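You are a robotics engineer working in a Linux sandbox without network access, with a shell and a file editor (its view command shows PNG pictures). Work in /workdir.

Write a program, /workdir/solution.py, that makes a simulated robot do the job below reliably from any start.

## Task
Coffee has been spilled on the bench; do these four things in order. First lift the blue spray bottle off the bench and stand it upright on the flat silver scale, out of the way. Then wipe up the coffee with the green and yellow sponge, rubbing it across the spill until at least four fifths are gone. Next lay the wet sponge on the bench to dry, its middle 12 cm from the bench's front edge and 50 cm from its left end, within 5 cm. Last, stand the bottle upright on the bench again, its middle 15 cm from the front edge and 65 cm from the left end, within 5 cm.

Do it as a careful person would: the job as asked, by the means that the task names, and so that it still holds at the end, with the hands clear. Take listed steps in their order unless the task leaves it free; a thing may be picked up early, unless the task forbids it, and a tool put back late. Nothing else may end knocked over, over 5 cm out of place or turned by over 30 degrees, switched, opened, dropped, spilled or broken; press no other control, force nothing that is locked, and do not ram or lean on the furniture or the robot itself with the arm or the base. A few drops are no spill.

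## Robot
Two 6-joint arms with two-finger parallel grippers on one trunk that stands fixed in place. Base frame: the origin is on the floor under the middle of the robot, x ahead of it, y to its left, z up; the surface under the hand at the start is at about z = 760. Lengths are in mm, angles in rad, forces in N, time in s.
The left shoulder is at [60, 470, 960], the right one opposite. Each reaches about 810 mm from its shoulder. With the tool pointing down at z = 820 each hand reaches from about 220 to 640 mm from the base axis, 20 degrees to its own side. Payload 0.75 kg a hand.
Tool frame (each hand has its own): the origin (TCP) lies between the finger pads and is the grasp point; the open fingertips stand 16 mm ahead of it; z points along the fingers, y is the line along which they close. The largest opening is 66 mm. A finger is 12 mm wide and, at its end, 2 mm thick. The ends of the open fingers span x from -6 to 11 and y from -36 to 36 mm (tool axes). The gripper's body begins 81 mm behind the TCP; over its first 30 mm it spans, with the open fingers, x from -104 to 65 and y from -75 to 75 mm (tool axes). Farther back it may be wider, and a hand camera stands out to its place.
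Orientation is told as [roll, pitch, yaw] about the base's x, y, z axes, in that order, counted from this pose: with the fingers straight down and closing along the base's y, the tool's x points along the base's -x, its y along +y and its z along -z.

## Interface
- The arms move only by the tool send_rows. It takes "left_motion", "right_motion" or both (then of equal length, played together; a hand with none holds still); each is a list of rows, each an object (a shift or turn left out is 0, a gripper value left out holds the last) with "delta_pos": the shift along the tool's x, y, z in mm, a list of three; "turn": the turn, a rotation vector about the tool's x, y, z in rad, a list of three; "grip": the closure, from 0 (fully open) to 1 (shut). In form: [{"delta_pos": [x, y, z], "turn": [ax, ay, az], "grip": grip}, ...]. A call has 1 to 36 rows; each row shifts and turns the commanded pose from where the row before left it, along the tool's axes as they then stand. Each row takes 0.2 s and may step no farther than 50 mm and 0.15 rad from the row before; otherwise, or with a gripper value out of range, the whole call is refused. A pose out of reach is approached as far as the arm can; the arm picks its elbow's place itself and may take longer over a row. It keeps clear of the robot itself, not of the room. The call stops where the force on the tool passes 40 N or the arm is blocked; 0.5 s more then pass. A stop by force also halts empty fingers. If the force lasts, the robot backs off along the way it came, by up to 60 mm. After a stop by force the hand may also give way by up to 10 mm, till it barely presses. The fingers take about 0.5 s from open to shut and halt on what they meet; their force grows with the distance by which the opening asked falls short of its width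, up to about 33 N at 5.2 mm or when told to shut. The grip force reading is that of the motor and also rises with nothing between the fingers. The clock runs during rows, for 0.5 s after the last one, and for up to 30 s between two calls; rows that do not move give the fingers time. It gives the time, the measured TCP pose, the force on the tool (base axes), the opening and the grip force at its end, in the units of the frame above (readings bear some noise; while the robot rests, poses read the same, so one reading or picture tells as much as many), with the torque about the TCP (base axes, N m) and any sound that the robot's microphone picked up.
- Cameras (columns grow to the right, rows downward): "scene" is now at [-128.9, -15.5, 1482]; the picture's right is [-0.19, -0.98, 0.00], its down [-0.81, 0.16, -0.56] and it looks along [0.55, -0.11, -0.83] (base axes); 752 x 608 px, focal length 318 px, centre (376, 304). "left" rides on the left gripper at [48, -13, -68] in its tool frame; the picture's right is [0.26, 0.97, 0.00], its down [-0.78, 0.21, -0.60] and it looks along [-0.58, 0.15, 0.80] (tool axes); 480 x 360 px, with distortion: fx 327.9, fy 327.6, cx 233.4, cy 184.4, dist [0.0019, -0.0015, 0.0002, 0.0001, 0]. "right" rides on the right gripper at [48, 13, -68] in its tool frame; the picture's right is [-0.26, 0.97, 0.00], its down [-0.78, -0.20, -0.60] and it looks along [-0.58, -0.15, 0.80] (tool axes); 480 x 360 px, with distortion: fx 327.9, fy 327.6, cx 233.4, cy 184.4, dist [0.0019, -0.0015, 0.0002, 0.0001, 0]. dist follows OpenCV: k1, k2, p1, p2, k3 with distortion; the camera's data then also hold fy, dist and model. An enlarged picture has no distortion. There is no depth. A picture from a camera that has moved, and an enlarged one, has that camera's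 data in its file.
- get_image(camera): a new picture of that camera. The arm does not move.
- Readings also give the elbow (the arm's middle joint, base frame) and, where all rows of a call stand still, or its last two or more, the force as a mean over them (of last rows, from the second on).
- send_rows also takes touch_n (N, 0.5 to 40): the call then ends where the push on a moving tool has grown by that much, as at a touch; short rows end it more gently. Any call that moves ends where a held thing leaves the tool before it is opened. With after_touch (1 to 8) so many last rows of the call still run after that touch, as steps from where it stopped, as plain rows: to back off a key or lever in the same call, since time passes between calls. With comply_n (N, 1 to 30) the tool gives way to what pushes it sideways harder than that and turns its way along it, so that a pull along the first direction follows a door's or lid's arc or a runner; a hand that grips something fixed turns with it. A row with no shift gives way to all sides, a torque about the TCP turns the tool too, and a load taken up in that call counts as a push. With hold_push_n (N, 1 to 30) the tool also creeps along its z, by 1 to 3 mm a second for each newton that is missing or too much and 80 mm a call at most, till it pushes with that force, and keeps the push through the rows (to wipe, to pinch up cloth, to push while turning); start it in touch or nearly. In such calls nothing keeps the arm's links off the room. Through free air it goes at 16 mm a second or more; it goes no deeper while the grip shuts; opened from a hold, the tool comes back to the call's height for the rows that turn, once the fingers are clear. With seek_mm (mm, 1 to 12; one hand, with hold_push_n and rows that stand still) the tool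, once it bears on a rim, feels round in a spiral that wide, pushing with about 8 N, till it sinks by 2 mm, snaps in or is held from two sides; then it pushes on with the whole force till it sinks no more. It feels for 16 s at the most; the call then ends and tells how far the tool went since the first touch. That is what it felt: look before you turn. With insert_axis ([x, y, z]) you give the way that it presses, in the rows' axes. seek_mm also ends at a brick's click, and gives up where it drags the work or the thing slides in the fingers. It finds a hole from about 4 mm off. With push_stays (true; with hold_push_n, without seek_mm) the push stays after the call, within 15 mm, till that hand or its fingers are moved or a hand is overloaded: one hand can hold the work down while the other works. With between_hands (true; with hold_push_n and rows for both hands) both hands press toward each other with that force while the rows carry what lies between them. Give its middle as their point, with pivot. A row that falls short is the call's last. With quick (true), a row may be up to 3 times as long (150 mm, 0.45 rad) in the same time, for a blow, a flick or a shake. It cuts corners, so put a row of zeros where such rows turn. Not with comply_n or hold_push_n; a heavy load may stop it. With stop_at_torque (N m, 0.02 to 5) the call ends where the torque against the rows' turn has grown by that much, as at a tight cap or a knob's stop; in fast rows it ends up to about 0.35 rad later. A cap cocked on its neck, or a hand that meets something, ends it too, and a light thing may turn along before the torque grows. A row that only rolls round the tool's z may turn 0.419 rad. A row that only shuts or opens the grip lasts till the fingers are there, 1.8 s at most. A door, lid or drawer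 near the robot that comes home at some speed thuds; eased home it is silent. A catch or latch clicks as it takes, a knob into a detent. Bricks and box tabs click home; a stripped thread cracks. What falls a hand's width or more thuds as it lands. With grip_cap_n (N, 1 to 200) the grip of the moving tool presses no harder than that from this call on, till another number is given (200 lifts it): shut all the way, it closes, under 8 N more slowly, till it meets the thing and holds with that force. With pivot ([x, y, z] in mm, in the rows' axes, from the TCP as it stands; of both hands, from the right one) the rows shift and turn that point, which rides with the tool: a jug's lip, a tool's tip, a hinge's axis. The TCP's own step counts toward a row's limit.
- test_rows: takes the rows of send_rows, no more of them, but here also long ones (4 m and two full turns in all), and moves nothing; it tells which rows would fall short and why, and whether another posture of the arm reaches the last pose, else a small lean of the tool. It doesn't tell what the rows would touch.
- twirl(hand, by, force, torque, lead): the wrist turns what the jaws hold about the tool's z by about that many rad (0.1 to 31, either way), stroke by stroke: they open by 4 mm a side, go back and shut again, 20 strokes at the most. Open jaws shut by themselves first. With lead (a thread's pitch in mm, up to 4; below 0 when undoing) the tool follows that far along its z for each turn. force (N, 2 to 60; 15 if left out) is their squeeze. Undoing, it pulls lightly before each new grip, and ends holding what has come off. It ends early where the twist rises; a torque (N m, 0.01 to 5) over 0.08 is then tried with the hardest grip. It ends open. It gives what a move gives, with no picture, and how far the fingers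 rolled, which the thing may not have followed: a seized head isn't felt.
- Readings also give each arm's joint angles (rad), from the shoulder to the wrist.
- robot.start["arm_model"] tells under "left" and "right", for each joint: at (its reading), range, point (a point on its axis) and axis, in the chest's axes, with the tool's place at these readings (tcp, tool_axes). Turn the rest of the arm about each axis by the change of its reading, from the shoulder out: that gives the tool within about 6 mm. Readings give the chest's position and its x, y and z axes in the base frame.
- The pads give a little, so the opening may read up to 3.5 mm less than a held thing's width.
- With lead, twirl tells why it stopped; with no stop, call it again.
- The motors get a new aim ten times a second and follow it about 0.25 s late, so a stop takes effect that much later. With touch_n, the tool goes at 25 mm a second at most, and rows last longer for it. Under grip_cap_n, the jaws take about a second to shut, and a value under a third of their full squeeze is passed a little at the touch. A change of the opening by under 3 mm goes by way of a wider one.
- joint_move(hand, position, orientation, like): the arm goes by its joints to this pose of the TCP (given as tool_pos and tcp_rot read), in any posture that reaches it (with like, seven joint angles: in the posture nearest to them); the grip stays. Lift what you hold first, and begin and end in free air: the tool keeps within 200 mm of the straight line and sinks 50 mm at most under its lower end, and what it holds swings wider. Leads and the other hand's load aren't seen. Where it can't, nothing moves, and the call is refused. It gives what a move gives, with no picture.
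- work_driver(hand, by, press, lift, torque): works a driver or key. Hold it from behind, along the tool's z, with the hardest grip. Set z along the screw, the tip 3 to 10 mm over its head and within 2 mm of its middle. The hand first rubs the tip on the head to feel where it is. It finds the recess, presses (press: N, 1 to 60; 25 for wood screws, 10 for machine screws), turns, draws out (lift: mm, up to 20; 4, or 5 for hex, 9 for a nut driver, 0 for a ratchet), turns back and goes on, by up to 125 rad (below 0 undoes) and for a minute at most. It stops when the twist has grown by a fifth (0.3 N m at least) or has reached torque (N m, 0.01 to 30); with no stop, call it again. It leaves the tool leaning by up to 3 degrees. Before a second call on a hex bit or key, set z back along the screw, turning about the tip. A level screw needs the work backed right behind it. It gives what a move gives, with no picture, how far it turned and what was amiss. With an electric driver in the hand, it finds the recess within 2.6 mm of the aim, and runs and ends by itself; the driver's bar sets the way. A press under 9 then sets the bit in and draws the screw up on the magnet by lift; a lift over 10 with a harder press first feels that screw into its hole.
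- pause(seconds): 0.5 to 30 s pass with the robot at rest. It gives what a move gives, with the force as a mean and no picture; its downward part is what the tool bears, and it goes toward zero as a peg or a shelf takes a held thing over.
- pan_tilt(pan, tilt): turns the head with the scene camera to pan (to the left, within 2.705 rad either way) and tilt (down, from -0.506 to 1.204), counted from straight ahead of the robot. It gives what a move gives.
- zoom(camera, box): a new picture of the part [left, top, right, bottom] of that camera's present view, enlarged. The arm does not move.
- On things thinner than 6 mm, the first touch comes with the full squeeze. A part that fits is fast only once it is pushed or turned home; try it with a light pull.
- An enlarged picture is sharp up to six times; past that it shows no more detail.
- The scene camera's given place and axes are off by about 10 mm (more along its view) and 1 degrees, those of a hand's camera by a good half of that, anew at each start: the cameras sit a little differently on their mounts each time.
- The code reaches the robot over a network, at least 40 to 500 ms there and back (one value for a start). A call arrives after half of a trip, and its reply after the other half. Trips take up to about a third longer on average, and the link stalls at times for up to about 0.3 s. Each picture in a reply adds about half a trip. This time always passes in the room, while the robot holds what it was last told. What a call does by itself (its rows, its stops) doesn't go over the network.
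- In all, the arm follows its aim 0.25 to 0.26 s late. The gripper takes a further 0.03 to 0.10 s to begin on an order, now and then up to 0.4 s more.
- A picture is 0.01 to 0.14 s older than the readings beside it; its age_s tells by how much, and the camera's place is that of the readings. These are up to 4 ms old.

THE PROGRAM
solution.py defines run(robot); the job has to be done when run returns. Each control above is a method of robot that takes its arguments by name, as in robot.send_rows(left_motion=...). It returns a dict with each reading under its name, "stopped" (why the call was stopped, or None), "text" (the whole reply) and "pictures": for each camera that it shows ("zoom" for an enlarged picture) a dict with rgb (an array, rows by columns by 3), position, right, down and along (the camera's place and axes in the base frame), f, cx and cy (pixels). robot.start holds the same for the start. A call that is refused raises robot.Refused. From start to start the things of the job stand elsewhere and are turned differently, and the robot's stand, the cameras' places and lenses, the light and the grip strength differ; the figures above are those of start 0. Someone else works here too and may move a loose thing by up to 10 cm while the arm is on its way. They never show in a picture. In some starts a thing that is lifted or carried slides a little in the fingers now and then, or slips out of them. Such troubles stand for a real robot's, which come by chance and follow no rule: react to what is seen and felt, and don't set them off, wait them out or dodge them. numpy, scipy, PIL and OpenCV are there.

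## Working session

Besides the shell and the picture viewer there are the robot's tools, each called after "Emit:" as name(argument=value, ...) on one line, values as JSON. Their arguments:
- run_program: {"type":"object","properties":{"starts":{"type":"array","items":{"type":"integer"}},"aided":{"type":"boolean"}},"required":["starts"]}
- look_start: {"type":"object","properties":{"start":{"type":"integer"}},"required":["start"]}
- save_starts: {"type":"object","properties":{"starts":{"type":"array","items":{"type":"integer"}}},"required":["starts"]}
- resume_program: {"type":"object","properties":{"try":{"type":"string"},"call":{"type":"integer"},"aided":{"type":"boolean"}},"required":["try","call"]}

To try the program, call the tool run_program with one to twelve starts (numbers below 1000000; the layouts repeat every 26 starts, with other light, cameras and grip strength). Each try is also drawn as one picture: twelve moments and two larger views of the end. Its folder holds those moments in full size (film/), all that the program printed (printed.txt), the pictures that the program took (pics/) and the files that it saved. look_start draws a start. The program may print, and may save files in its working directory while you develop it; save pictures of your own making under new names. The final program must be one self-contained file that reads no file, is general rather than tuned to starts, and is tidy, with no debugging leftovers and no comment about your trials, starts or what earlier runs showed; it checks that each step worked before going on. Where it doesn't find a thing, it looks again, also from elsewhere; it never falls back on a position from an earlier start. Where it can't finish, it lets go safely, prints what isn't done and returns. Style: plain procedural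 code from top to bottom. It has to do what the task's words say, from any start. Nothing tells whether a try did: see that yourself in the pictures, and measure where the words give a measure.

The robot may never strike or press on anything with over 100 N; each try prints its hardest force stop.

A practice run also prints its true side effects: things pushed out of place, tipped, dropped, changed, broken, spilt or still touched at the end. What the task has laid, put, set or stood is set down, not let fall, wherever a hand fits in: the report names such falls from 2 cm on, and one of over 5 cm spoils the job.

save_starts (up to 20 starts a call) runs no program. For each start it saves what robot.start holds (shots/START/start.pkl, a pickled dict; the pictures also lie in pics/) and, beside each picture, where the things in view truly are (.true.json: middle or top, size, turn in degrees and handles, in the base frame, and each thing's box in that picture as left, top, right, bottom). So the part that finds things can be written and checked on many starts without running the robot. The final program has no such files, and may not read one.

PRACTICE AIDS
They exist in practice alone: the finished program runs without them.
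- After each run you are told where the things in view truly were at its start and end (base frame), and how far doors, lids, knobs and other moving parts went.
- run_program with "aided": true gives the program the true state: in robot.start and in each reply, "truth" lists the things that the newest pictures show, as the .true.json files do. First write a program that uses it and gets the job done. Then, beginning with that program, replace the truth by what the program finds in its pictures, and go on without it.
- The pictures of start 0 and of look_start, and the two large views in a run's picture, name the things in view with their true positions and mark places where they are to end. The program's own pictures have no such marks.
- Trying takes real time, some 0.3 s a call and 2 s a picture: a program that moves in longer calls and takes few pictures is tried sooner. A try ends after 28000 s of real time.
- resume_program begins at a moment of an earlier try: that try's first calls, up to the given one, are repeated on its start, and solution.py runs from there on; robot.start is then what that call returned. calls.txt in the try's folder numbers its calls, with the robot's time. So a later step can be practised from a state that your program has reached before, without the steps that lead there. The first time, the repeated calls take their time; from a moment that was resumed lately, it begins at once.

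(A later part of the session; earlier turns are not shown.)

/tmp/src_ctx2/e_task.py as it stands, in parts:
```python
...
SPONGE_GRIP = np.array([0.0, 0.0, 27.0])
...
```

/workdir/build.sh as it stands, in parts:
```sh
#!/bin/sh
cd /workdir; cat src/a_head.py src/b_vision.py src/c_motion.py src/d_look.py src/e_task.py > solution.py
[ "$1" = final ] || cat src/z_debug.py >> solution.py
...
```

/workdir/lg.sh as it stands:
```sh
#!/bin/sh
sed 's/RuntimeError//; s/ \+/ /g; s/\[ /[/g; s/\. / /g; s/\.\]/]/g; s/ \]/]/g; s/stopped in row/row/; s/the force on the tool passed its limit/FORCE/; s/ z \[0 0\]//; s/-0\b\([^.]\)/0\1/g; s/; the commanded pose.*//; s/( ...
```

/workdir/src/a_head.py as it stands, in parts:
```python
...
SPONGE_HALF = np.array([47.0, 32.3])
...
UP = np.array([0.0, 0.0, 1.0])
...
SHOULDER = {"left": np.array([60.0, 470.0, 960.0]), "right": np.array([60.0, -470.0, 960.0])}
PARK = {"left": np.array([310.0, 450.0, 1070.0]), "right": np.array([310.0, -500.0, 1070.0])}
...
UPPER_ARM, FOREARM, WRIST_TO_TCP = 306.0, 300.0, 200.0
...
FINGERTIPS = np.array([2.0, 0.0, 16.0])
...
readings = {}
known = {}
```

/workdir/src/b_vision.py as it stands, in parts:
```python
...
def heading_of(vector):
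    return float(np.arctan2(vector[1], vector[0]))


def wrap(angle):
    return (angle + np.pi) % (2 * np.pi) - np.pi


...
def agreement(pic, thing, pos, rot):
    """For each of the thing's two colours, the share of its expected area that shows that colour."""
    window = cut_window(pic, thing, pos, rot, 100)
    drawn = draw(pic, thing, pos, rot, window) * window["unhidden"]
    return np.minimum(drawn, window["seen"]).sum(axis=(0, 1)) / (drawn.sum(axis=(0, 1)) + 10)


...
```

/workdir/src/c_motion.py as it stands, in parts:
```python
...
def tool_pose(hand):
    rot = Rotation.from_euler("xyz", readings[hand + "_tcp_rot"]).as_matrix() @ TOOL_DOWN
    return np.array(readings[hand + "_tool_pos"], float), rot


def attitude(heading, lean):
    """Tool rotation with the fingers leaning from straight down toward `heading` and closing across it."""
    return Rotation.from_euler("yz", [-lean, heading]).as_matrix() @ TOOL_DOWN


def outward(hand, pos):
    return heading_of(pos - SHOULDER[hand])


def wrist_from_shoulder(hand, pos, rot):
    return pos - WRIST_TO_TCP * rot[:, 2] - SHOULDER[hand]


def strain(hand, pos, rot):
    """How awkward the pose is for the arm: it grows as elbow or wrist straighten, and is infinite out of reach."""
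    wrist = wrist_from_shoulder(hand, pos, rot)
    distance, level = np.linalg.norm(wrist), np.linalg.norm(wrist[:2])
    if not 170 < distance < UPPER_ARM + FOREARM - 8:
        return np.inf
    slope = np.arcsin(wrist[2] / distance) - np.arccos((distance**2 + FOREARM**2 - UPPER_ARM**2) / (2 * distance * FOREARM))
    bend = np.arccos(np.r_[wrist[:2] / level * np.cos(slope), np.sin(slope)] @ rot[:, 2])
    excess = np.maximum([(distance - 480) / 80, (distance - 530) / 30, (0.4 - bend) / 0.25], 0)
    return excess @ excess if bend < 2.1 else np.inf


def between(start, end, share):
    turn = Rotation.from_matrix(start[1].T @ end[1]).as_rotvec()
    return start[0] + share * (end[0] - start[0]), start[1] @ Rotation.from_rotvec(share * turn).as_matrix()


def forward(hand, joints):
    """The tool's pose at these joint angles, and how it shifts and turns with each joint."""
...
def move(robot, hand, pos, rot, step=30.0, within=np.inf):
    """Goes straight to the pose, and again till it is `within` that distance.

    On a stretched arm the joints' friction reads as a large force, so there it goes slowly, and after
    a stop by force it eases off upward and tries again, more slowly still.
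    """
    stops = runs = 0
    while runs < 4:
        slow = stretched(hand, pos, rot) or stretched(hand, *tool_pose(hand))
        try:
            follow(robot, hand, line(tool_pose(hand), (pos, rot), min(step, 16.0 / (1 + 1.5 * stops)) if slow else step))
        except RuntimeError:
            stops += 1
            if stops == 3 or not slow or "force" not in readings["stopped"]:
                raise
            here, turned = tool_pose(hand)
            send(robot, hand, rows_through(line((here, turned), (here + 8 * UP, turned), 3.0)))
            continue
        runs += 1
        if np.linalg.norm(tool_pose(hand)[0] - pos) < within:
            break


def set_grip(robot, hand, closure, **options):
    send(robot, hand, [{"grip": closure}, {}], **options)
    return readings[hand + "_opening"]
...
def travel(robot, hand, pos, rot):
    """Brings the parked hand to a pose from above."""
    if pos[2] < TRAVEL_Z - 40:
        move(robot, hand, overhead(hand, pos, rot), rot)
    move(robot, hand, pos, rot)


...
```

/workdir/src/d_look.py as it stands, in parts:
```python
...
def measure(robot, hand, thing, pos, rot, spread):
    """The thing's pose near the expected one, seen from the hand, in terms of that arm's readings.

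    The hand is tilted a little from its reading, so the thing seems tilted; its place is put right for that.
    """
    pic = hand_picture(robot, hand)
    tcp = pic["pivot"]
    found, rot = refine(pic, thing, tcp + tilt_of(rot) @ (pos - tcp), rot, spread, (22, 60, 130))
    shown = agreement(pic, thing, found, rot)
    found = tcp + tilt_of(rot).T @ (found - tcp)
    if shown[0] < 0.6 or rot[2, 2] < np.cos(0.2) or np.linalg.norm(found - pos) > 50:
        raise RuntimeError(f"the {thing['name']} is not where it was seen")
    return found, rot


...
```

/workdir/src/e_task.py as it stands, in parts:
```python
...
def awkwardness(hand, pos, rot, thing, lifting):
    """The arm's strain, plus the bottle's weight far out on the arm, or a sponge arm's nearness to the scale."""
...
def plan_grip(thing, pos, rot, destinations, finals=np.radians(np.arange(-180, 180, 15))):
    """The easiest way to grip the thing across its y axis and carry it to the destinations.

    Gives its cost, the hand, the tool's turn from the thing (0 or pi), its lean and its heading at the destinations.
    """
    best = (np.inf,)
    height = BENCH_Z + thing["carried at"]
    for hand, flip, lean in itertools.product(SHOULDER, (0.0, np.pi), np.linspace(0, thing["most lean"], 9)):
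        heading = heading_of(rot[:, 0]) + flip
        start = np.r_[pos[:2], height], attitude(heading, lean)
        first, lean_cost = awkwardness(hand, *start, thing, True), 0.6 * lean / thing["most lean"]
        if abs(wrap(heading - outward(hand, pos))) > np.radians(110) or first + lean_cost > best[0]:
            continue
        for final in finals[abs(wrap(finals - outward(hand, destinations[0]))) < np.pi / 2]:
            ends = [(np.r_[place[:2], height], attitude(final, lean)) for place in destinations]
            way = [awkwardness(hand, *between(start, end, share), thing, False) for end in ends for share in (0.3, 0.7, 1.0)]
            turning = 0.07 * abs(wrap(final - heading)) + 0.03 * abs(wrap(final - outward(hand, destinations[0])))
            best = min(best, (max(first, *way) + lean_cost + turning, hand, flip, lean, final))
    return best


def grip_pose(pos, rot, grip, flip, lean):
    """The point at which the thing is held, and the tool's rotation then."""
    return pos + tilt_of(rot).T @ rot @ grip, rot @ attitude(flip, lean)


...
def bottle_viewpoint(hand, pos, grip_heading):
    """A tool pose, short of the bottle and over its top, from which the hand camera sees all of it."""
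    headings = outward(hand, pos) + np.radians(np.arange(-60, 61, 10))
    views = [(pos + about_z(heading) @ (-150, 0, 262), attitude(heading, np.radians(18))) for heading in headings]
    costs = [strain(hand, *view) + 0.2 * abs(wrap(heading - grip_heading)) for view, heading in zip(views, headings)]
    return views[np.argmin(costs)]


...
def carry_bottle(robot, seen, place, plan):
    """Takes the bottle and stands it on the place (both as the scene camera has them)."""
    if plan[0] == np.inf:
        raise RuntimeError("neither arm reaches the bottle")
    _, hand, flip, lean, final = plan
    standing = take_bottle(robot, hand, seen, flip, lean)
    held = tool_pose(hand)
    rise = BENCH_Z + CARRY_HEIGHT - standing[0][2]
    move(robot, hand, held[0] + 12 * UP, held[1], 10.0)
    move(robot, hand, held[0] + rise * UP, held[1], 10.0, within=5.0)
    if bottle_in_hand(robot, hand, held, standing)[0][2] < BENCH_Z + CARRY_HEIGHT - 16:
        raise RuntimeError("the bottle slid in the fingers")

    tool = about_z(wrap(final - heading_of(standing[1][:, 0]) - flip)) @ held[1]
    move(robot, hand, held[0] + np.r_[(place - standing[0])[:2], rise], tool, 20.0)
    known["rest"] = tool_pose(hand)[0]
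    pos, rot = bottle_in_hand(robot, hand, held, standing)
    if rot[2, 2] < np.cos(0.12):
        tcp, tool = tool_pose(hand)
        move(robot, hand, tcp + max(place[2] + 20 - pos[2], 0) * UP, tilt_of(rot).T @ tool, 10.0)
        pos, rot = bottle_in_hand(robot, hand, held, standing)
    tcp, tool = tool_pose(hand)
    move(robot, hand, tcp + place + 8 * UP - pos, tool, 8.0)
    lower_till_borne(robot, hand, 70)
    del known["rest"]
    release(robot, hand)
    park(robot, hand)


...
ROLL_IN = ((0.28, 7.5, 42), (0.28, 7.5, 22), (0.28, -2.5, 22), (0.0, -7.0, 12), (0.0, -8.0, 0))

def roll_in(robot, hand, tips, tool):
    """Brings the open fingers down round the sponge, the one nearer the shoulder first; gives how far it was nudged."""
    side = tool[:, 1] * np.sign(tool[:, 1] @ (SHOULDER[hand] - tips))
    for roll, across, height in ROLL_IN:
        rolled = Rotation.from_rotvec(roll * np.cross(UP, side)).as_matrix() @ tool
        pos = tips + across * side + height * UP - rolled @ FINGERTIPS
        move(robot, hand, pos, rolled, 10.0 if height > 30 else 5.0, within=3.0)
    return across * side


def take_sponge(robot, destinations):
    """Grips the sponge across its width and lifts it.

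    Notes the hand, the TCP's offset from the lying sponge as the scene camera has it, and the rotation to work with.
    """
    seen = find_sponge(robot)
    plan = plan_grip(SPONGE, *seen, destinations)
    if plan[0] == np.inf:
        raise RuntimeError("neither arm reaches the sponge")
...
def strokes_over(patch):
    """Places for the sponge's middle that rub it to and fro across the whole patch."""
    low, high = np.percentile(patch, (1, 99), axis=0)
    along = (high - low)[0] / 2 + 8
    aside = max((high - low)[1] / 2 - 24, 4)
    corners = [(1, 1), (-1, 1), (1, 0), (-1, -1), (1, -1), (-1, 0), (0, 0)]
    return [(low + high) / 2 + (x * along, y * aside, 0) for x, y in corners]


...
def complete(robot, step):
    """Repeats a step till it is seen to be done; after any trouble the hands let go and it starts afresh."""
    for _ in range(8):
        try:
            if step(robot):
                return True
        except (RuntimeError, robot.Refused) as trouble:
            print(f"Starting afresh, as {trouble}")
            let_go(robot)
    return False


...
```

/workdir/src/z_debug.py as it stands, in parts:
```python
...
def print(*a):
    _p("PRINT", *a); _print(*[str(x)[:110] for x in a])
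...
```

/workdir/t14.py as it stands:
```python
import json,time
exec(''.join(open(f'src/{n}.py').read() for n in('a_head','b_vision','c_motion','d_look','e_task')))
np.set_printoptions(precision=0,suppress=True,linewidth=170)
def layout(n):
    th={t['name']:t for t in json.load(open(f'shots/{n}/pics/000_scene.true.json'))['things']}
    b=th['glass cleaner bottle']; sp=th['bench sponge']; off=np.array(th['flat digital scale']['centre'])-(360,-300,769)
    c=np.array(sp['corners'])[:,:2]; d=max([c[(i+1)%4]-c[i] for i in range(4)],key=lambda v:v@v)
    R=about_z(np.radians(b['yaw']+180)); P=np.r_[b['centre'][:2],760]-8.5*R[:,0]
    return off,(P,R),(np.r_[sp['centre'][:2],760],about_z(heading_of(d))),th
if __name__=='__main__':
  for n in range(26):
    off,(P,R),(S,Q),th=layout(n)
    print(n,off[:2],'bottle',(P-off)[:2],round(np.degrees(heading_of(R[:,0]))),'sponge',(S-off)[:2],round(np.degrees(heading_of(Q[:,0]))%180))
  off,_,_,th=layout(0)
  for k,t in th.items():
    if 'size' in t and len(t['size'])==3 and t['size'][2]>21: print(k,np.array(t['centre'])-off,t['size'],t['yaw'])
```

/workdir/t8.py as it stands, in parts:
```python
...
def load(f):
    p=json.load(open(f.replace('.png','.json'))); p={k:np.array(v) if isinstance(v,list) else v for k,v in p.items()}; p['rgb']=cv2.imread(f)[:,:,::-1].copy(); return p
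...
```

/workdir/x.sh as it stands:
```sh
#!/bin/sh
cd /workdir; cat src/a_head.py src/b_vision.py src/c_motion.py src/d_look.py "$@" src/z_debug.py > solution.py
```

View /tmp/s.png

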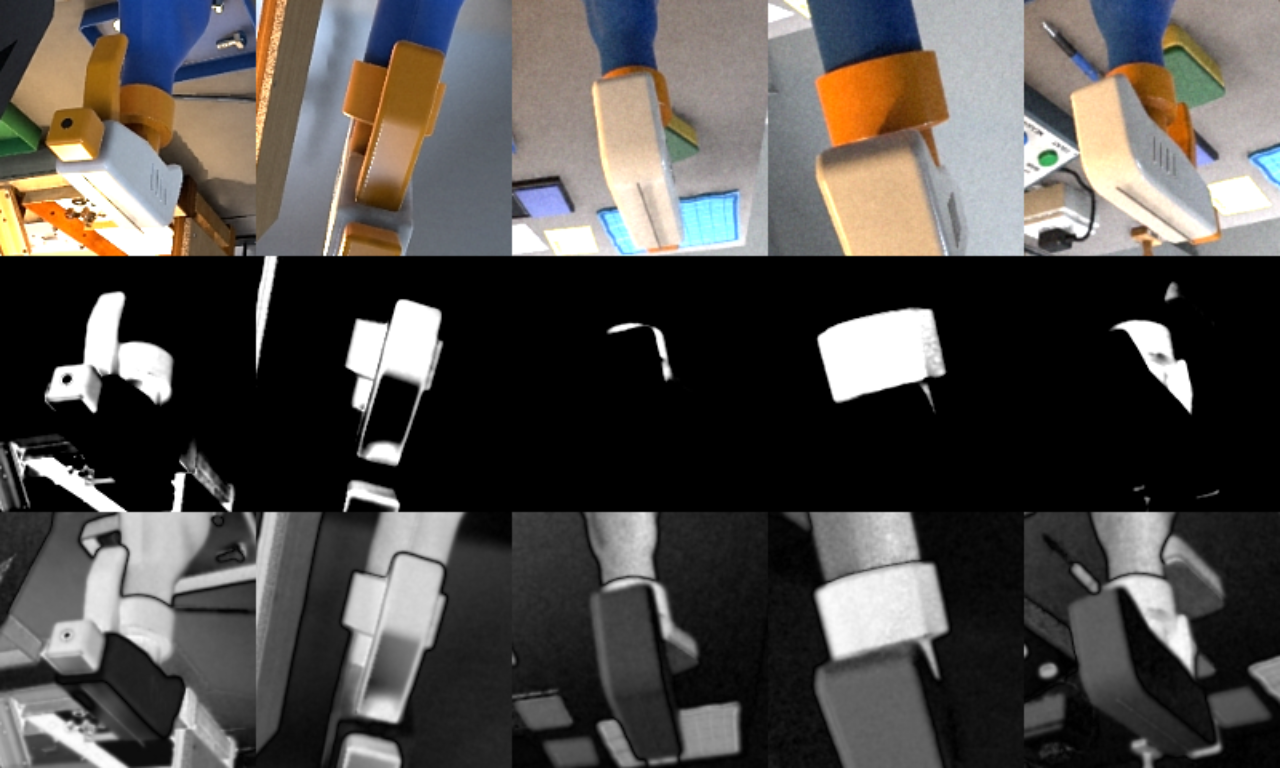

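```bash
cd /workdir && cat t12.py && python3 - <<'E'
import re
p='src/c_motion.py'; s=open(p).read()
old=s[s.index('def strain('):s.index('def between(')]
new='''def strain(hand, pos, rot):
    """How awkward the pose is for the arm; infinite out of reach.

    It grows as elbow or wrist straighten and as forearm or tool roll toward the ends of their ranges.
    """
    wrist = wrist_from_shoulder(hand, pos, rot)
    distance = np.linalg.norm(wrist)
    if not 170 < distance < UPPER_ARM + FOREARM - 8:
        return np.inf
    slope = np.arcsin(wrist[2] / distance) - np.arccos((distance**2 + FOREARM**2 - UPPER_ARM**2) / (2 * distance * FOREARM))
    turn = attitude(heading_of(wrist), slope + np.pi / 2).T @ rot
    bend = np.arccos(np.clip(turn[2, 2], -1, 1))
    roll = max(abs(heading_of(turn[:, 2])), np.pi - abs(heading_of(turn[2])))
    excess = np.maximum([(distance - 480) / 80, (distance - 530) / 30, (0.4 - bend) / 0.25, (roll - 2.0) / 0.4], 0)
    return excess @ excess if bend < 2.1 else np.inf


'''
s=s.replace(old,new); open(p,'w').write(s)
E
cat > t19.py <<'E'
import pickle,sys,glob,numpy as np,cv2
src="".join(open(f"src/{n}.py").read() for n in "a_head b_vision c_motion d_look e_task".split())
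exec(src)
np.set_printoptions(precision=2,suppress=True)
for f in sorted(glob.glob('runs/016_start*/fit_0[1289].pkl')+glob.glob('runs/016_start*/fit_10.pkl')):
    d=pickle.load(open(f,'rb')); readings.update(d['readings'])
    for hand in SHOULDER:
        pos,rot=tool_pose(hand)
        if np.linalg.norm(pos-PARK[hand])<30: continue
        wrist = wrist_from_shoulder(hand, pos, rot); distance=np.linalg.norm(wrist)
        slope = np.arcsin(wrist[2] / distance) - np.arccos((distance**2 + FOREARM**2 - UPPER_ARM**2) / (2 * distance * FOREARM))
        turn = attitude(heading_of(wrist), slope + np.pi / 2).T @ rot
        print(f[5:],hand,np.array([heading_of(turn[:,2]),np.arccos(turn[2,2]),np.arctan2(turn[2,1],-turn[2,0])]),readings[hand+'_joint angles'][4:],round(strain(hand,pos,rot),2))
E
python3 t19.py
```

```text
exec(open('t14.py').read().split("if __name__")[0])
def wr(h,p,z,hd,lean): return f"w{np.linalg.norm(wrist_from_shoulder(h,np.r_[p[:2],760+z],attitude(hd,lean))):.0f}r{np.linalg.norm((p-SHOULDER[h])[:2]):.0f}"
f=lambda r,p,rot,z,d:f'{r[1][0]}{int(r[2]>1)} c{r[0]:.1f} L{np.degrees(r[3]):2.0f} {wr(r[1],p,z,heading_of(rot[:,0])+r[2],r[3])}>{wr(r[1],d,z,r[4],r[3])}'
for n in range(26):
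    off,(P,R),(S,Q),th=layout(n); t=time.time(); known['scale']=(off+(360,-300,778),np.eye(3))
    pan=off+(378,-300,778); g=off+(370,-100,760); bes=off+(393,-152,760); out=''
    r=plan_grip(BOTTLE,P,R,[pan]); r1=plan_grip(BOTTLE,P,R,[bes],np.radians([-90,90]))
    if r1[0]+.5<r[0] and np.linalg.norm(P-bes)>15:
        out+=f'({r[0]:.1f}) '+f(r1,P,R,248,bes)+' ++ '; P,R=bes,about_z(r1[4]-r1[2]); r=plan_grip(BOTTLE,P,R,[pan])
    out+=f(r,P,R,248,pan); R2=about_z(r[4]-r[2])
    r2=plan_grip(BOTTLE,pan,R2,[g]); m=off+(310,-100,760); ds=[m,m+(-37,16,0),m+(37,-16,0),off+(340,50,760)]
    r3=plan_grip(SPONGE,S,Q,ds)
    print(n,out,'|',f(r2,pan,R2,248,g),'|',f(r3,S,Q,27,ds[2]))
016_start0/fit_01.pkl right [ 0.24  1.21 -0.88] [0.236, 1.211, -0.878] 0.0
016_start0/fit_02.pkl right [ 0.36  1.04 -0.85] [0.36, 1.045, -0.845] 0.0
016_start0/fit_08.pkl left [ 2.21  0.24 -2.46] [-2.208, 0.241, 2.457] inf
016_start0/fit_09.pkl left [ 2.43  0.24 -2.65] [-2.436, 0.243, 2.651] 3.02
016_start0/fit_10.pkl left [ 2.64  0.39 -2.91] [-2.644, 0.389, 2.911] 5.15
016_start10/fit_01.pkl left [ 0.1   1.17 -0.29] [-0.098, 1.169, 0.29] 0.0
016_start10/fit_02.pkl left [ 1.63  1.04 -2.17] [-1.625, 1.045, 2.162] 0.17
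016_start10/fit_08.pkl left [ 1.63  1.05 -2.18] [-1.632, 1.049, 2.175] 0.19
016_start10/fit_10.pkl left [ 0.1   1.18 -0.29] [-0.101, 1.175, 0.291] 0.01
016_start12/fit_01.pkl right [ 0.3   1.37 -1.34] [0.3, 1.367, -1.344] 0.0
016_start12/fit_02.pkl right [ 0.46  1.17 -1.21] [0.461, 1.168, -1.21] 0.0
016_start12/fit_08.pkl left [-0.44  1.91  2.1 ] [0.442, 1.918, -2.094] inf
016_start12/fit_09.pkl left [-0.41  1.6   2.17] [0.41, 1.593, -2.173] 3.48
016_start12/fit_10.pkl left [-0.42  1.47  2.19] [0.415, 1.464, -2.192] 2.94
016_start18/fit_01.pkl left [-0.22  1.25  0.83] [0.223, 1.251, -0.833] 0.01
016_start18/fit_02.pkl left [-1.42  1.3   2.08] [1.421, 1.304, -2.084] 0.06
016_start18/fit_08.pkl right [ 1.48  0.95 -2.01] [1.484, 0.951, -2.005] 0.0
016_start18/fit_09.pkl right [ 1.5   0.84 -1.87] [1.497, 0.838, -1.864] 0.03
016_start18/fit_10.pkl right [ 1.39  0.85 -1.71] [1.389, 0.852, -1.709] 0.09
```

```bash
cd /workdir && cat t14.py | head -30; python3 t12.py; ./lg.sh 016_start12 | sed -n '/find_sponge/,$p' | head -50
```

```text
import json,time
exec(''.join(open(f'src/{n}.py').read() for n in('a_head','b_vision','c_motion','d_look','e_task')))
np.set_printoptions(precision=0,suppress=True,linewidth=170)
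def layout(n):
    th={t['name']:t for t in json.load(open(f'shots/{n}/pics/000_scene.true.json'))['things']}
    b=th['glass cleaner bottle']; sp=th['bench sponge']; off=np.array(th['flat digital scale']['centre'])-(360,-300,769)
    c=np.array(sp['corners'])[:,:2]; d=max([c[(i+1)%4]-c[i] for i in range(4)],key=lambda v:v@v)
    R=about_z(np.radians(b['yaw']+180)); P=np.r_[b['centre'][:2],760]-8.5*R[:,0]
    return off,(P,R),(np.r_[sp['centre'][:2],760],about_z(heading_of(d))),th
if __name__=='__main__':
  for n in range(26):
    off,(P,R),(S,Q),th=layout(n)
    print(n,off[:2],'bottle',(P-off)[:2],round(np.degrees(heading_of(R[:,0]))),'sponge',(S-off)[:2],round(np.degrees(heading_of(Q[:,0]))%180))
  off,_,_,th=layout(0)
  for k,t in th.items():
    if 'size' in t and len(t['size'])==3 and t['size'][2]>21: print(k,np.array(t['centre'])-off,t['size'],t['yaw'])
0 r1 c0.3 L38 w479r533>w356r361 | r1 c0.2 L19 w398r361>w486r483 | l1 c2.0 L30 w290r389>w553r653
1 r0 c0.7 L67 w509r528>w343r361 | r0 c0.2 L19 w410r361>w486r483 | l0 c1.3 L35 w473r475>w540r653
2 l1 c0.7 L57 w416r526>w516r653 | r0 c0.7 L57 w446r488>w512r649 | l1 c0.0 L 0 w377r376>w482r481
3 r0 c0.6 L67 w489r590>w353r417 | r0 c0.3 L38 w406r417>w486r563 | l0 c0.4 L15 w351r402>w513r564
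4 r0 c0.5 L57 w490r576>w317r417 | r0 c0.4 L38 w372r417>w488r563 | l1 c0.4 L20 w355r394>w499r564
5 (3.6) l1 c0.9 L48 w490r601>w534r619 ++ r0 c0.3 L38 w490r534>w406r417 | r0 c0.3 L38 w406r417>w486r563 | l0 c0.4 L20 w381r380>w496r564
6 r0 c0.5 L48 w506r511>w401r361 | r0 c0.2 L19 w424r361>w486r483 | l0 c1.3 L35 w428r402>w540r653
7 r1 c0.3 L29 w492r514>w350r361 | r1 c0.2 L19 w380r361>w484r483 | r1 c1.1 L40 w534r640>w339r456
8 r0 c0.5 L38 w509r487>w409r361 | r0 c0.2 L19 w424r361>w486r483 | l1 c1.2 L35 w323r395>w540r653
9 r1 c0.6 L67 w501r571>w328r417 | r1 c0.4 L38 w391r417>w488r563 | l1 c0.4 L20 w458r526>w496r564
10 (4.5) l1 c1.1 L67 w517r625>w496r608 ++ r0 c0.6 L67 w494r605>w413r488 | r0 c0.6 L67 w413r488>w481r632 | l1 c0.4 L15 w492r508>w500r551
11 r0 c0.8 L67 w522r582>w398r417 | r0 c0.4 L38 w433r417>w486r563 | l1 c0.4 L20 w389r431>w496r564
12 r1 c0.3 L29 w490r495>w396r361 | r1 c0.2 L19 w410r361>w486r483 | r1 c1.5 L40 w545r643>w339r456
13 (2.8) l1 c0.5 L48 w480r581>w500r578 ++ r0 c0.4 L48 w497r574>w405r451 | r0 c0.4 L48 w405r451>w493r605 | l0 c0.2 L10 w407r402>w490r522
14 r0 c0.3 L38 w480r518>w391r387 | r0 c0.3 L29 w408r387>w482r522 | l1 c0.8 L25 w440r473>w524r608
15 (3.1) l0 c1.0 L76 w526r607>w483r608 ++ r1 c0.6 L67 w494r605>w413r488 | r1 c0.6 L67 w413r488>w481r632 | l1 c0.3 L15 w447r497>w500r551
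16 r0 c0.5 L57 w484r565>w369r417 | r0 c0.3 L38 w406r417>w486r563 | l0 c0.4 L20 w369r396>w496r564
17 r0 c0.3 L29 w489r487>w396r361 | r0 c0.2 L19 w410r361>w486r483 | l0 c1.5 L40 w362r415>w533r653
18 (8.0) l1 c0.8 L76 w509r591>w483r608 ++ r0 c0.6 L67 w494r605>w413r488 | r0 c0.6 L67 w413r488>w481r632 | l1 c0.3 L15 w494r522>w500r551
19 r1 c1.4 L67 w493r638>w335r488 | r1 c0.7 L48 w390r488>w519r632 | l0 c0.4 L15 w428r416>w500r551
20 r1 c0.4 L48 w489r574>w358r417 | r1 c0.3 L38 w383r417>w486r563 | l1 c0.5 L20 w464r482>w496r564
21 r1 c0.5 L48 w500r599>w358r417 | r1 c0.3 L38 w383r417>w486r563 | l1 c0.4 L20 w410r444>w496r564
22 r0 c0.7 L57 w513r527>w398r387 | r0 c0.3 L29 w429r387>w482r522 | l1 c0.6 L30 w376r455>w511r608
23 (3.4) l1 c0.8 L57 w472r612>w511r619 ++ r0 c0.3 L38 w490r534>w406r417 | r0 c0.3 L38 w406r417>w486r563 | l1 c0.4 L20 w323r370>w496r564
24 r0 c0.5 L57 w483r576>w369r417 | r0 c0.3 L38 w406r417>w486r563 | l0 c0.4 L20 w376r386>w496r564
25 (1.5) l0 c0.6 L67 w494r578>w459r578 ++ r1 c0.4 L48 w497r574>w405r451 | r1 c0.4 L48 w405r451>w493r605 | l1 c0.2 L10 w406r419>w489r522
[65.0 c37] find_sponge -> ([379.3 86.1 760], <yaw 23.0>) fit7 q [100 63] err [-18.7 9.1 0]
[65.0 c37] plan_grip -> (1.17, left, 3.14, 0.52, -1.31) 
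[83.5 c39] move l at [369.5 205.8 1046.8] err [0.5 -0.2 -3.2] rot 1.0 w 530 F [-16 10 -7] op 66.1
[88.6 c40] move l at [472.7 113.5 868.7] err [-2.7 -1.5 -3.3] rot 0.7 w 604 F [-13 8 3] op 66.1
[88.6 c41] measure -> ([395.2 76.3 757.9], <yaw 20.1 z [-2 -0.6]>) d [15.9 -9.7 -2.1] in tool [-35.1 5.5 111.1] fit8 q [98 88] err [-2.8 -0.7 -2.1]
[92.3 c42] move l at [414.7 85.3 824.5] err [-1.5 1.3 -10.8] rot 1.5 w 572 F [23 -17 -5] op 66.1
[92.3 c43] measure -> ([396.2 75.7 756.8], <yaw 19.5 z [-2.3 -0.8]>) d [1 -0.6 -1.1] in tool [-0.9 3.5 41.2] fit9 q [99 83] err [-1.8 -1.3 -3.2]
[97.2 c45] move l at [398.1 87.9 825.8] err [0.4 -0.7 1.5] rot 0.8 w 509 F [-3 1 0] op 66.1
[101.1 c47] move l at [397.5 89 804.8] err [-0.2 0.4 0.5] rot 0.1 w 509 F [1 -2 5] op 66.1
[102.8 c48] move l at [401 80.5 803.4] err [0 1.3 -0.9] rot 0.4 w 519 F [-15 11 3] op 66.1
[106.3 c49] move l at [403.9 70.8 792.7] err [0 -0.2 -2.2] rot 0.3 w 568 F [-18 16 4] op 66.1
[112.0 c53] move l at [403.3 70.7 778.1] err [-0.9 0.6 -4.8] rot 0.3 w 567 F [12 -9 -8] op 66.1
[112.0 c54] measure -> ([398.2 68.6 755.2], <yaw 19.0 z [-3.3 -0.7]>) d [-0.7 0.4 -1.6] in tool [-9.1 0.3 -5.5] fit10 q [80 92] err [-1.8 -1.4 -4.8]
[115.8 c55] set_grip -> 51.70 [404.1 70.8 780.8] 4.0
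[117.4 c56] move l at [406.8 68.5 805] err [2.7 -2.3 0.2] rot 0.7 w 569 F [20 -18 -6] op 51.7
[123.0 c57] move l at [352.7 -89.6 813.7] err [3.9 -1.1 8.9] rot 0.9 w 541 F [-9 19 2] op 51.7
[126.0 c58] move l at [349.5 -88.9 781.3] err [0.7 -0.4 3.5] rot 0.6 w 538 F [-4 8 7] op 51.7
[128.5 c59] move l at [287.4 -89.2 780.1] err [7.6 -0.7 2.3] rot 1.2 w 509 F [11 -15 -2] op 51.7
[130.8 c60] move l at [338.2 -108.1 779.3] err [-10.6 -6.1 1.5] rot 0.9 w 551 F [-12 19 6] op 51.3
[133.2 c61] move l at [291.7 -112.5 778.7] err [11.9 3 0.9] rot 0.9 w 536 F [11 -16 -1] op 51.7
[135.5 c62] move l at [335.8 -120 778.9] err [-13 -4.5 1.1] rot 0.8 w 561 F [-13 20 7] op 51.3
[137.9 c63] move l at [292.4 -99.7 778.8] err [12.6 2.3 1] rot 0.9 w 522 F [11 -17 0] op 51.7
[139.9 c64] move l at [301.8 -105.7 779.1] err [-12.5 -3.7 1.3] rot 0.7 w 534 F [-11 18 9] op 50.2
[141.8 c65] move l at [318.2 -96.2 787.4] err [3.9 5.8 -17.4] rot 1.5 w 536 F [4 -10 -8] op 50.2
[146.1 c66] move l at [344.2 74.1 809.6] err [-0.4 -0.8 4.8] rot 1.0 w 400 F [9 -12 -7] op 50.2
[146.1 c67] coffee_left -> <0 mean 0> 
[148.2 c68] move l at [346.9 56 813.6] err [2.3 1.1 8.8] rot 1.3 w 415 F [-8 11 3] op 50.2
[150.9 c69] move l at [345.1 53.3 781.5] err [0.5 -1.6 1.7] rot 0.3 w 418 F [-6 9 7] op 50.2
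[152.4 c70] set_grip -> 66.10 [344.8 52.7 780.4] 0.0
[154.4 c71] move l at [335.6 74.6 835.5] err [-2.4 -1.8 -4.3] rot 0.8 w 400 F [8 -12 -8] op 66.1
[157.5 c72] move l at [336.3 77.2 1051.8] err [0.7 2.6 1.8] rot 0.2 w 478 F [0 -1 -8] op 66.1
[162.5 c73] move l at [309.7 450.9 1071.2] err [-0.3 0.9 1.2] rot 1.4 w 399 F [-6 -1 -4] op 66.1
[162.5 c75] find_sponge -> ([306.4 72.7 760], <yaw 113.2>) fit11 q [99 67] err [-18.6 8.7 0]
[162.5 c77] find_bottle -> ([362.4 -288.2 778], <yaw -83.2>) fit12 q [93 72] err [-10.6 4.4 0.5]
[162.5 c77] plan_grip -> (0.19, right, 3.14, 0.33, 1.31) 
[173.2 c78] move r at [363 -437.5 1040.4] err [-2.1 0.6 0.4] rot 0.4 w 407 F [-12 1 -6] op 65.7
[173.2 c79] measure -> ([384.8 -293.3 776.7], <yaw -88.3 z [-0.2 0.6]>) d [22.3 -5.1 -1.3] in tool [-119.1 -23.1 99.4] fit13 q [87 73] err [11 -0.8 -0.7]
[177.0 c80] move r at [386 -348.4 1033.3] err [-0.2 -0.5 0.2] rot 0.5 w 425 F [-14 -3 -5] op 65.7
[177.0 c81] measure -> ([376.5 -293.9 775.2], <yaw -88.6 z [0.2 0.4]>) d [-8.3 -0.6 -1.6] in tool [-35.7 7.7 66.7] fit14 q [74 35] err [2.7 -1.4 -2.3]
[181.6 c82] move r at [378.6 -295.3 980.7] err [2.1 -0.4 -0.5] rot 0.6 w 398 F [1 1 7] op 65.7
[183.3 c83] set_grip -> 23.90 [378.3 -294.2 980.2] 25.0
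[183.3 c84] sight_bottle -> ([365.3 -286 778], <yaw -88.1 z [0 0]>) d [4.7 -1.9 0] fit15 q [61 69] err [-11.4 6.5 -0.5] tilt 1
[185.4 c85] move r at [378.4 -295.7 984.8] err [0.1 -1.5 -7.4] rot 1.0 w 403 F [-1 -1 -16] op 23.9
[187.0 c86] move r at [379.1 -294.2 1002.4] err [0.8 0 -1.8] rot 0.7 w 413 F [2 2 -16] op 23.9
[187.0 c87] sight_bottle -> ([364.5 -291.1 800.2], <yaw -85.5 z [0.6 1.6]>) d [-1.7 -5 0] fit16 q [63 76] err [-10.7 4.5 -0.1] tilt 2
[191.8 c88] move r at [368.3 -95 1009.5] err [0.7 0.4 5.3] rot 1.0 w 490 F [-14 -16 -11] op 23.9
[191.8 c89] sight_bottle -> ([356 -90.7 804.9], <yaw -102.8 z [-0.1 1]>) d [0.7 -3.9 -2.4] fit17 q [54 89] err [-14.1 7.9 -0.5] tilt 1
[195.0 c90] move r at [368.8 -88.2 977.8] err [1.9 3.3 5.2] rot 0.6 w 478 F [4 2 3] op 23.9
[196.4 c91] move r at [368.6 -88.4 972.1] err [-0.2 -0.2 -0.7] rot 0.0 w 475 F [2 1 2] op 23.9
[197.8 c92] move r at [368.4 -87.9 966.7] err [-0.4 0.3 -0.4] rot 0.1 w 473 F [2 2 4] op 23.9
```

```bash
cd /workdir && python3 - <<'E'
def sub(p,a,b):
    s=open(p).read(); assert s.count(a)==1,(p,a,s.count(a)); open(p,'w').write(s.replace(a,b))
sub('src/c_motion.py','''        runs += 1
        if np.linalg.norm(tool_pose(hand)[0] - pos) < within:
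            break
''','''        runs += 1
        if np.linalg.norm(tool_pose(hand)[0] - pos) < within:
            break
    here, turned = tool_pose(hand)
    if np.linalg.norm(here - pos) > within + 8 or Rotation.from_matrix(turned.T @ rot).magnitude() > 0.12:
        raise RuntimeError(f"the {hand} arm fell short of its aim")
''')
sub('src/d_look.py','''    shown = agreement(pic, thing, found, rot)
''','''    shown = agreement(pic, thing, found, rot) @ thing["weights"]
''')
sub('src/d_look.py','if shown[0] < 0.6 or','if shown < 0.65 or')
sub('src/e_task.py','''    costs = [strain(hand, *view) + 0.2 * abs(wrap(heading - grip_heading)) for view, heading in zip(views, headings)]
''','''    aslant = abs(wrap(headings - grip_heading)) - 0.5 - 0.2 * (len(known["failed"]) % 3)
    costs = np.array([strain(hand, *view) for view in views]) + 0.2 * abs(aslant)
''')
sub('src/e_task.py','''    """A tool pose, short of the bottle and over its top, from which the hand camera sees all of it."""''','''    """A tool pose, short of the bottle and over its top, from which the hand camera sees all of it aslant."""''')
sub('src/e_task.py','''        first, lean_cost = awkwardness(hand, *start, thing, True), 0.6 * lean / thing["most lean"]
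        if abs(wrap(heading - outward(hand, pos))) > np.radians(110) or first + lean_cost > best[0]:''','''        first = awkwardness(hand, *start, thing, True)
        grip_cost = 0.6 * lean / thing["most lean"] + 0.3 * known["failed"].count((hand, flip, lean))
        if abs(wrap(heading - outward(hand, pos))) > np.radians(110) or first + grip_cost > best[0]:''')
sub('src/e_task.py','max(first, *way) + lean_cost + turning','max(first, *way) + grip_cost + turning')
sub('src/e_task.py','''    _, hand, flip, lean, final = plan
    standing =''','''    _, hand, flip, lean, final = plan
    known["grip"] = hand, flip, lean
    standing =''')
sub('src/e_task.py','''    _, hand, flip, lean, final = plan
    tips, tool = grip_pose(seen[0] + known["biases"][-1], seen[1], SPONGE_GRIP, flip, lean)
    travel(robot, hand, tips + tool @ (25, 0, -130), tool)
''','''    _, hand, flip, lean, final = plan
    known["grip"] = hand, flip, lean
    grips = [grip_pose(seen[0] + known["biases"][-1], seen[1], SPONGE_GRIP, flip, share * lean) for share in (1, 0.5, 0)]
    views = [(tips + tool @ (25, 0, -130), tool) for tips, tool in grips]
    travel(robot, hand, *min(views, key=lambda view: max(strain(hand, *view), 0.3)))
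''')
s=open('src/e_task.py').read()
a=s.index('def roll_in'); b=s.index('def take_sponge')
s=s[:a]+'''def roll_in(robot, hand, tips, tool):
    """Brings the open fingers down round the sponge from the easier side; gives how far they have nudged it."""
    nearer = tool[:, 1] * np.sign(tool[:, 1] @ (SHOULDER[hand] - tips))
    ways = []
    for side in (nearer, -nearer):
        rolled = [Rotation.from_rotvec(roll * np.cross(UP, side)).as_matrix() @ tool for roll, _, _ in ROLL_IN]
        poses = [(tips + across * side + height * UP - rot @ FINGERTIPS, rot) for rot, (_, across, height) in zip(rolled, ROLL_IN)]
        ways.append((side, poses))
    side, poses = min(ways, key=lambda way: max(strain(hand, *way[1][1]), 0.3))
    move(robot, hand, *poses[0], 10.0, within=3.0)
    for pose in poses[1:]:
        move(robot, hand, *pose, 5.0, within=3.0)
    return ROLL_IN[-1][1] * side


'''+s[b:]
open('src/e_task.py','w').write(s)
sub('src/e_task.py','aside = max((high - low)[1] / 2 - 24, 4)','aside = max((high - low)[1] / 2 - SPONGE_HALF[1], 4)')
sub('src/e_task.py','''    for _ in range(8):
        try:''','''    known.update(grip=None, failed=[])
    for _ in range(8):
        try:''')
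sub('src/e_task.py','''            print(f"Starting afresh, as {trouble}")
''','''            print(f"Starting afresh, as {trouble}")
            known["failed"].append(known["grip"])
''')
sub('t12.py',"for n in range(26):","known['failed']=[]\nfor n in range(26):")
sub('t12.py',"m+(-37,16,0),m+(37,-16,0)","m+(-37,5,0),m+(37,-5,0)")
E
./build.sh; python3 t12.py | awk -F'|' '{print substr($1,1,3), $3}' | grep -E "^(0|1|6|7|8|12|17) "
```

```text
0 r  l1 c1.9 L30 w290r389>w549r643
1 r  l0 c1.0 L35 w473r475>w531r643
6 r  l0 c1.2 L35 w428r402>w531r643
7 r  l0 c1.0 L35 w518r489>w531r643
8 r  l1 c0.9 L35 w323r395>w531r643
12   l1 c1.4 L40 w493r518>w540r643
17   l0 c1.3 L40 w362r415>w540r643
```

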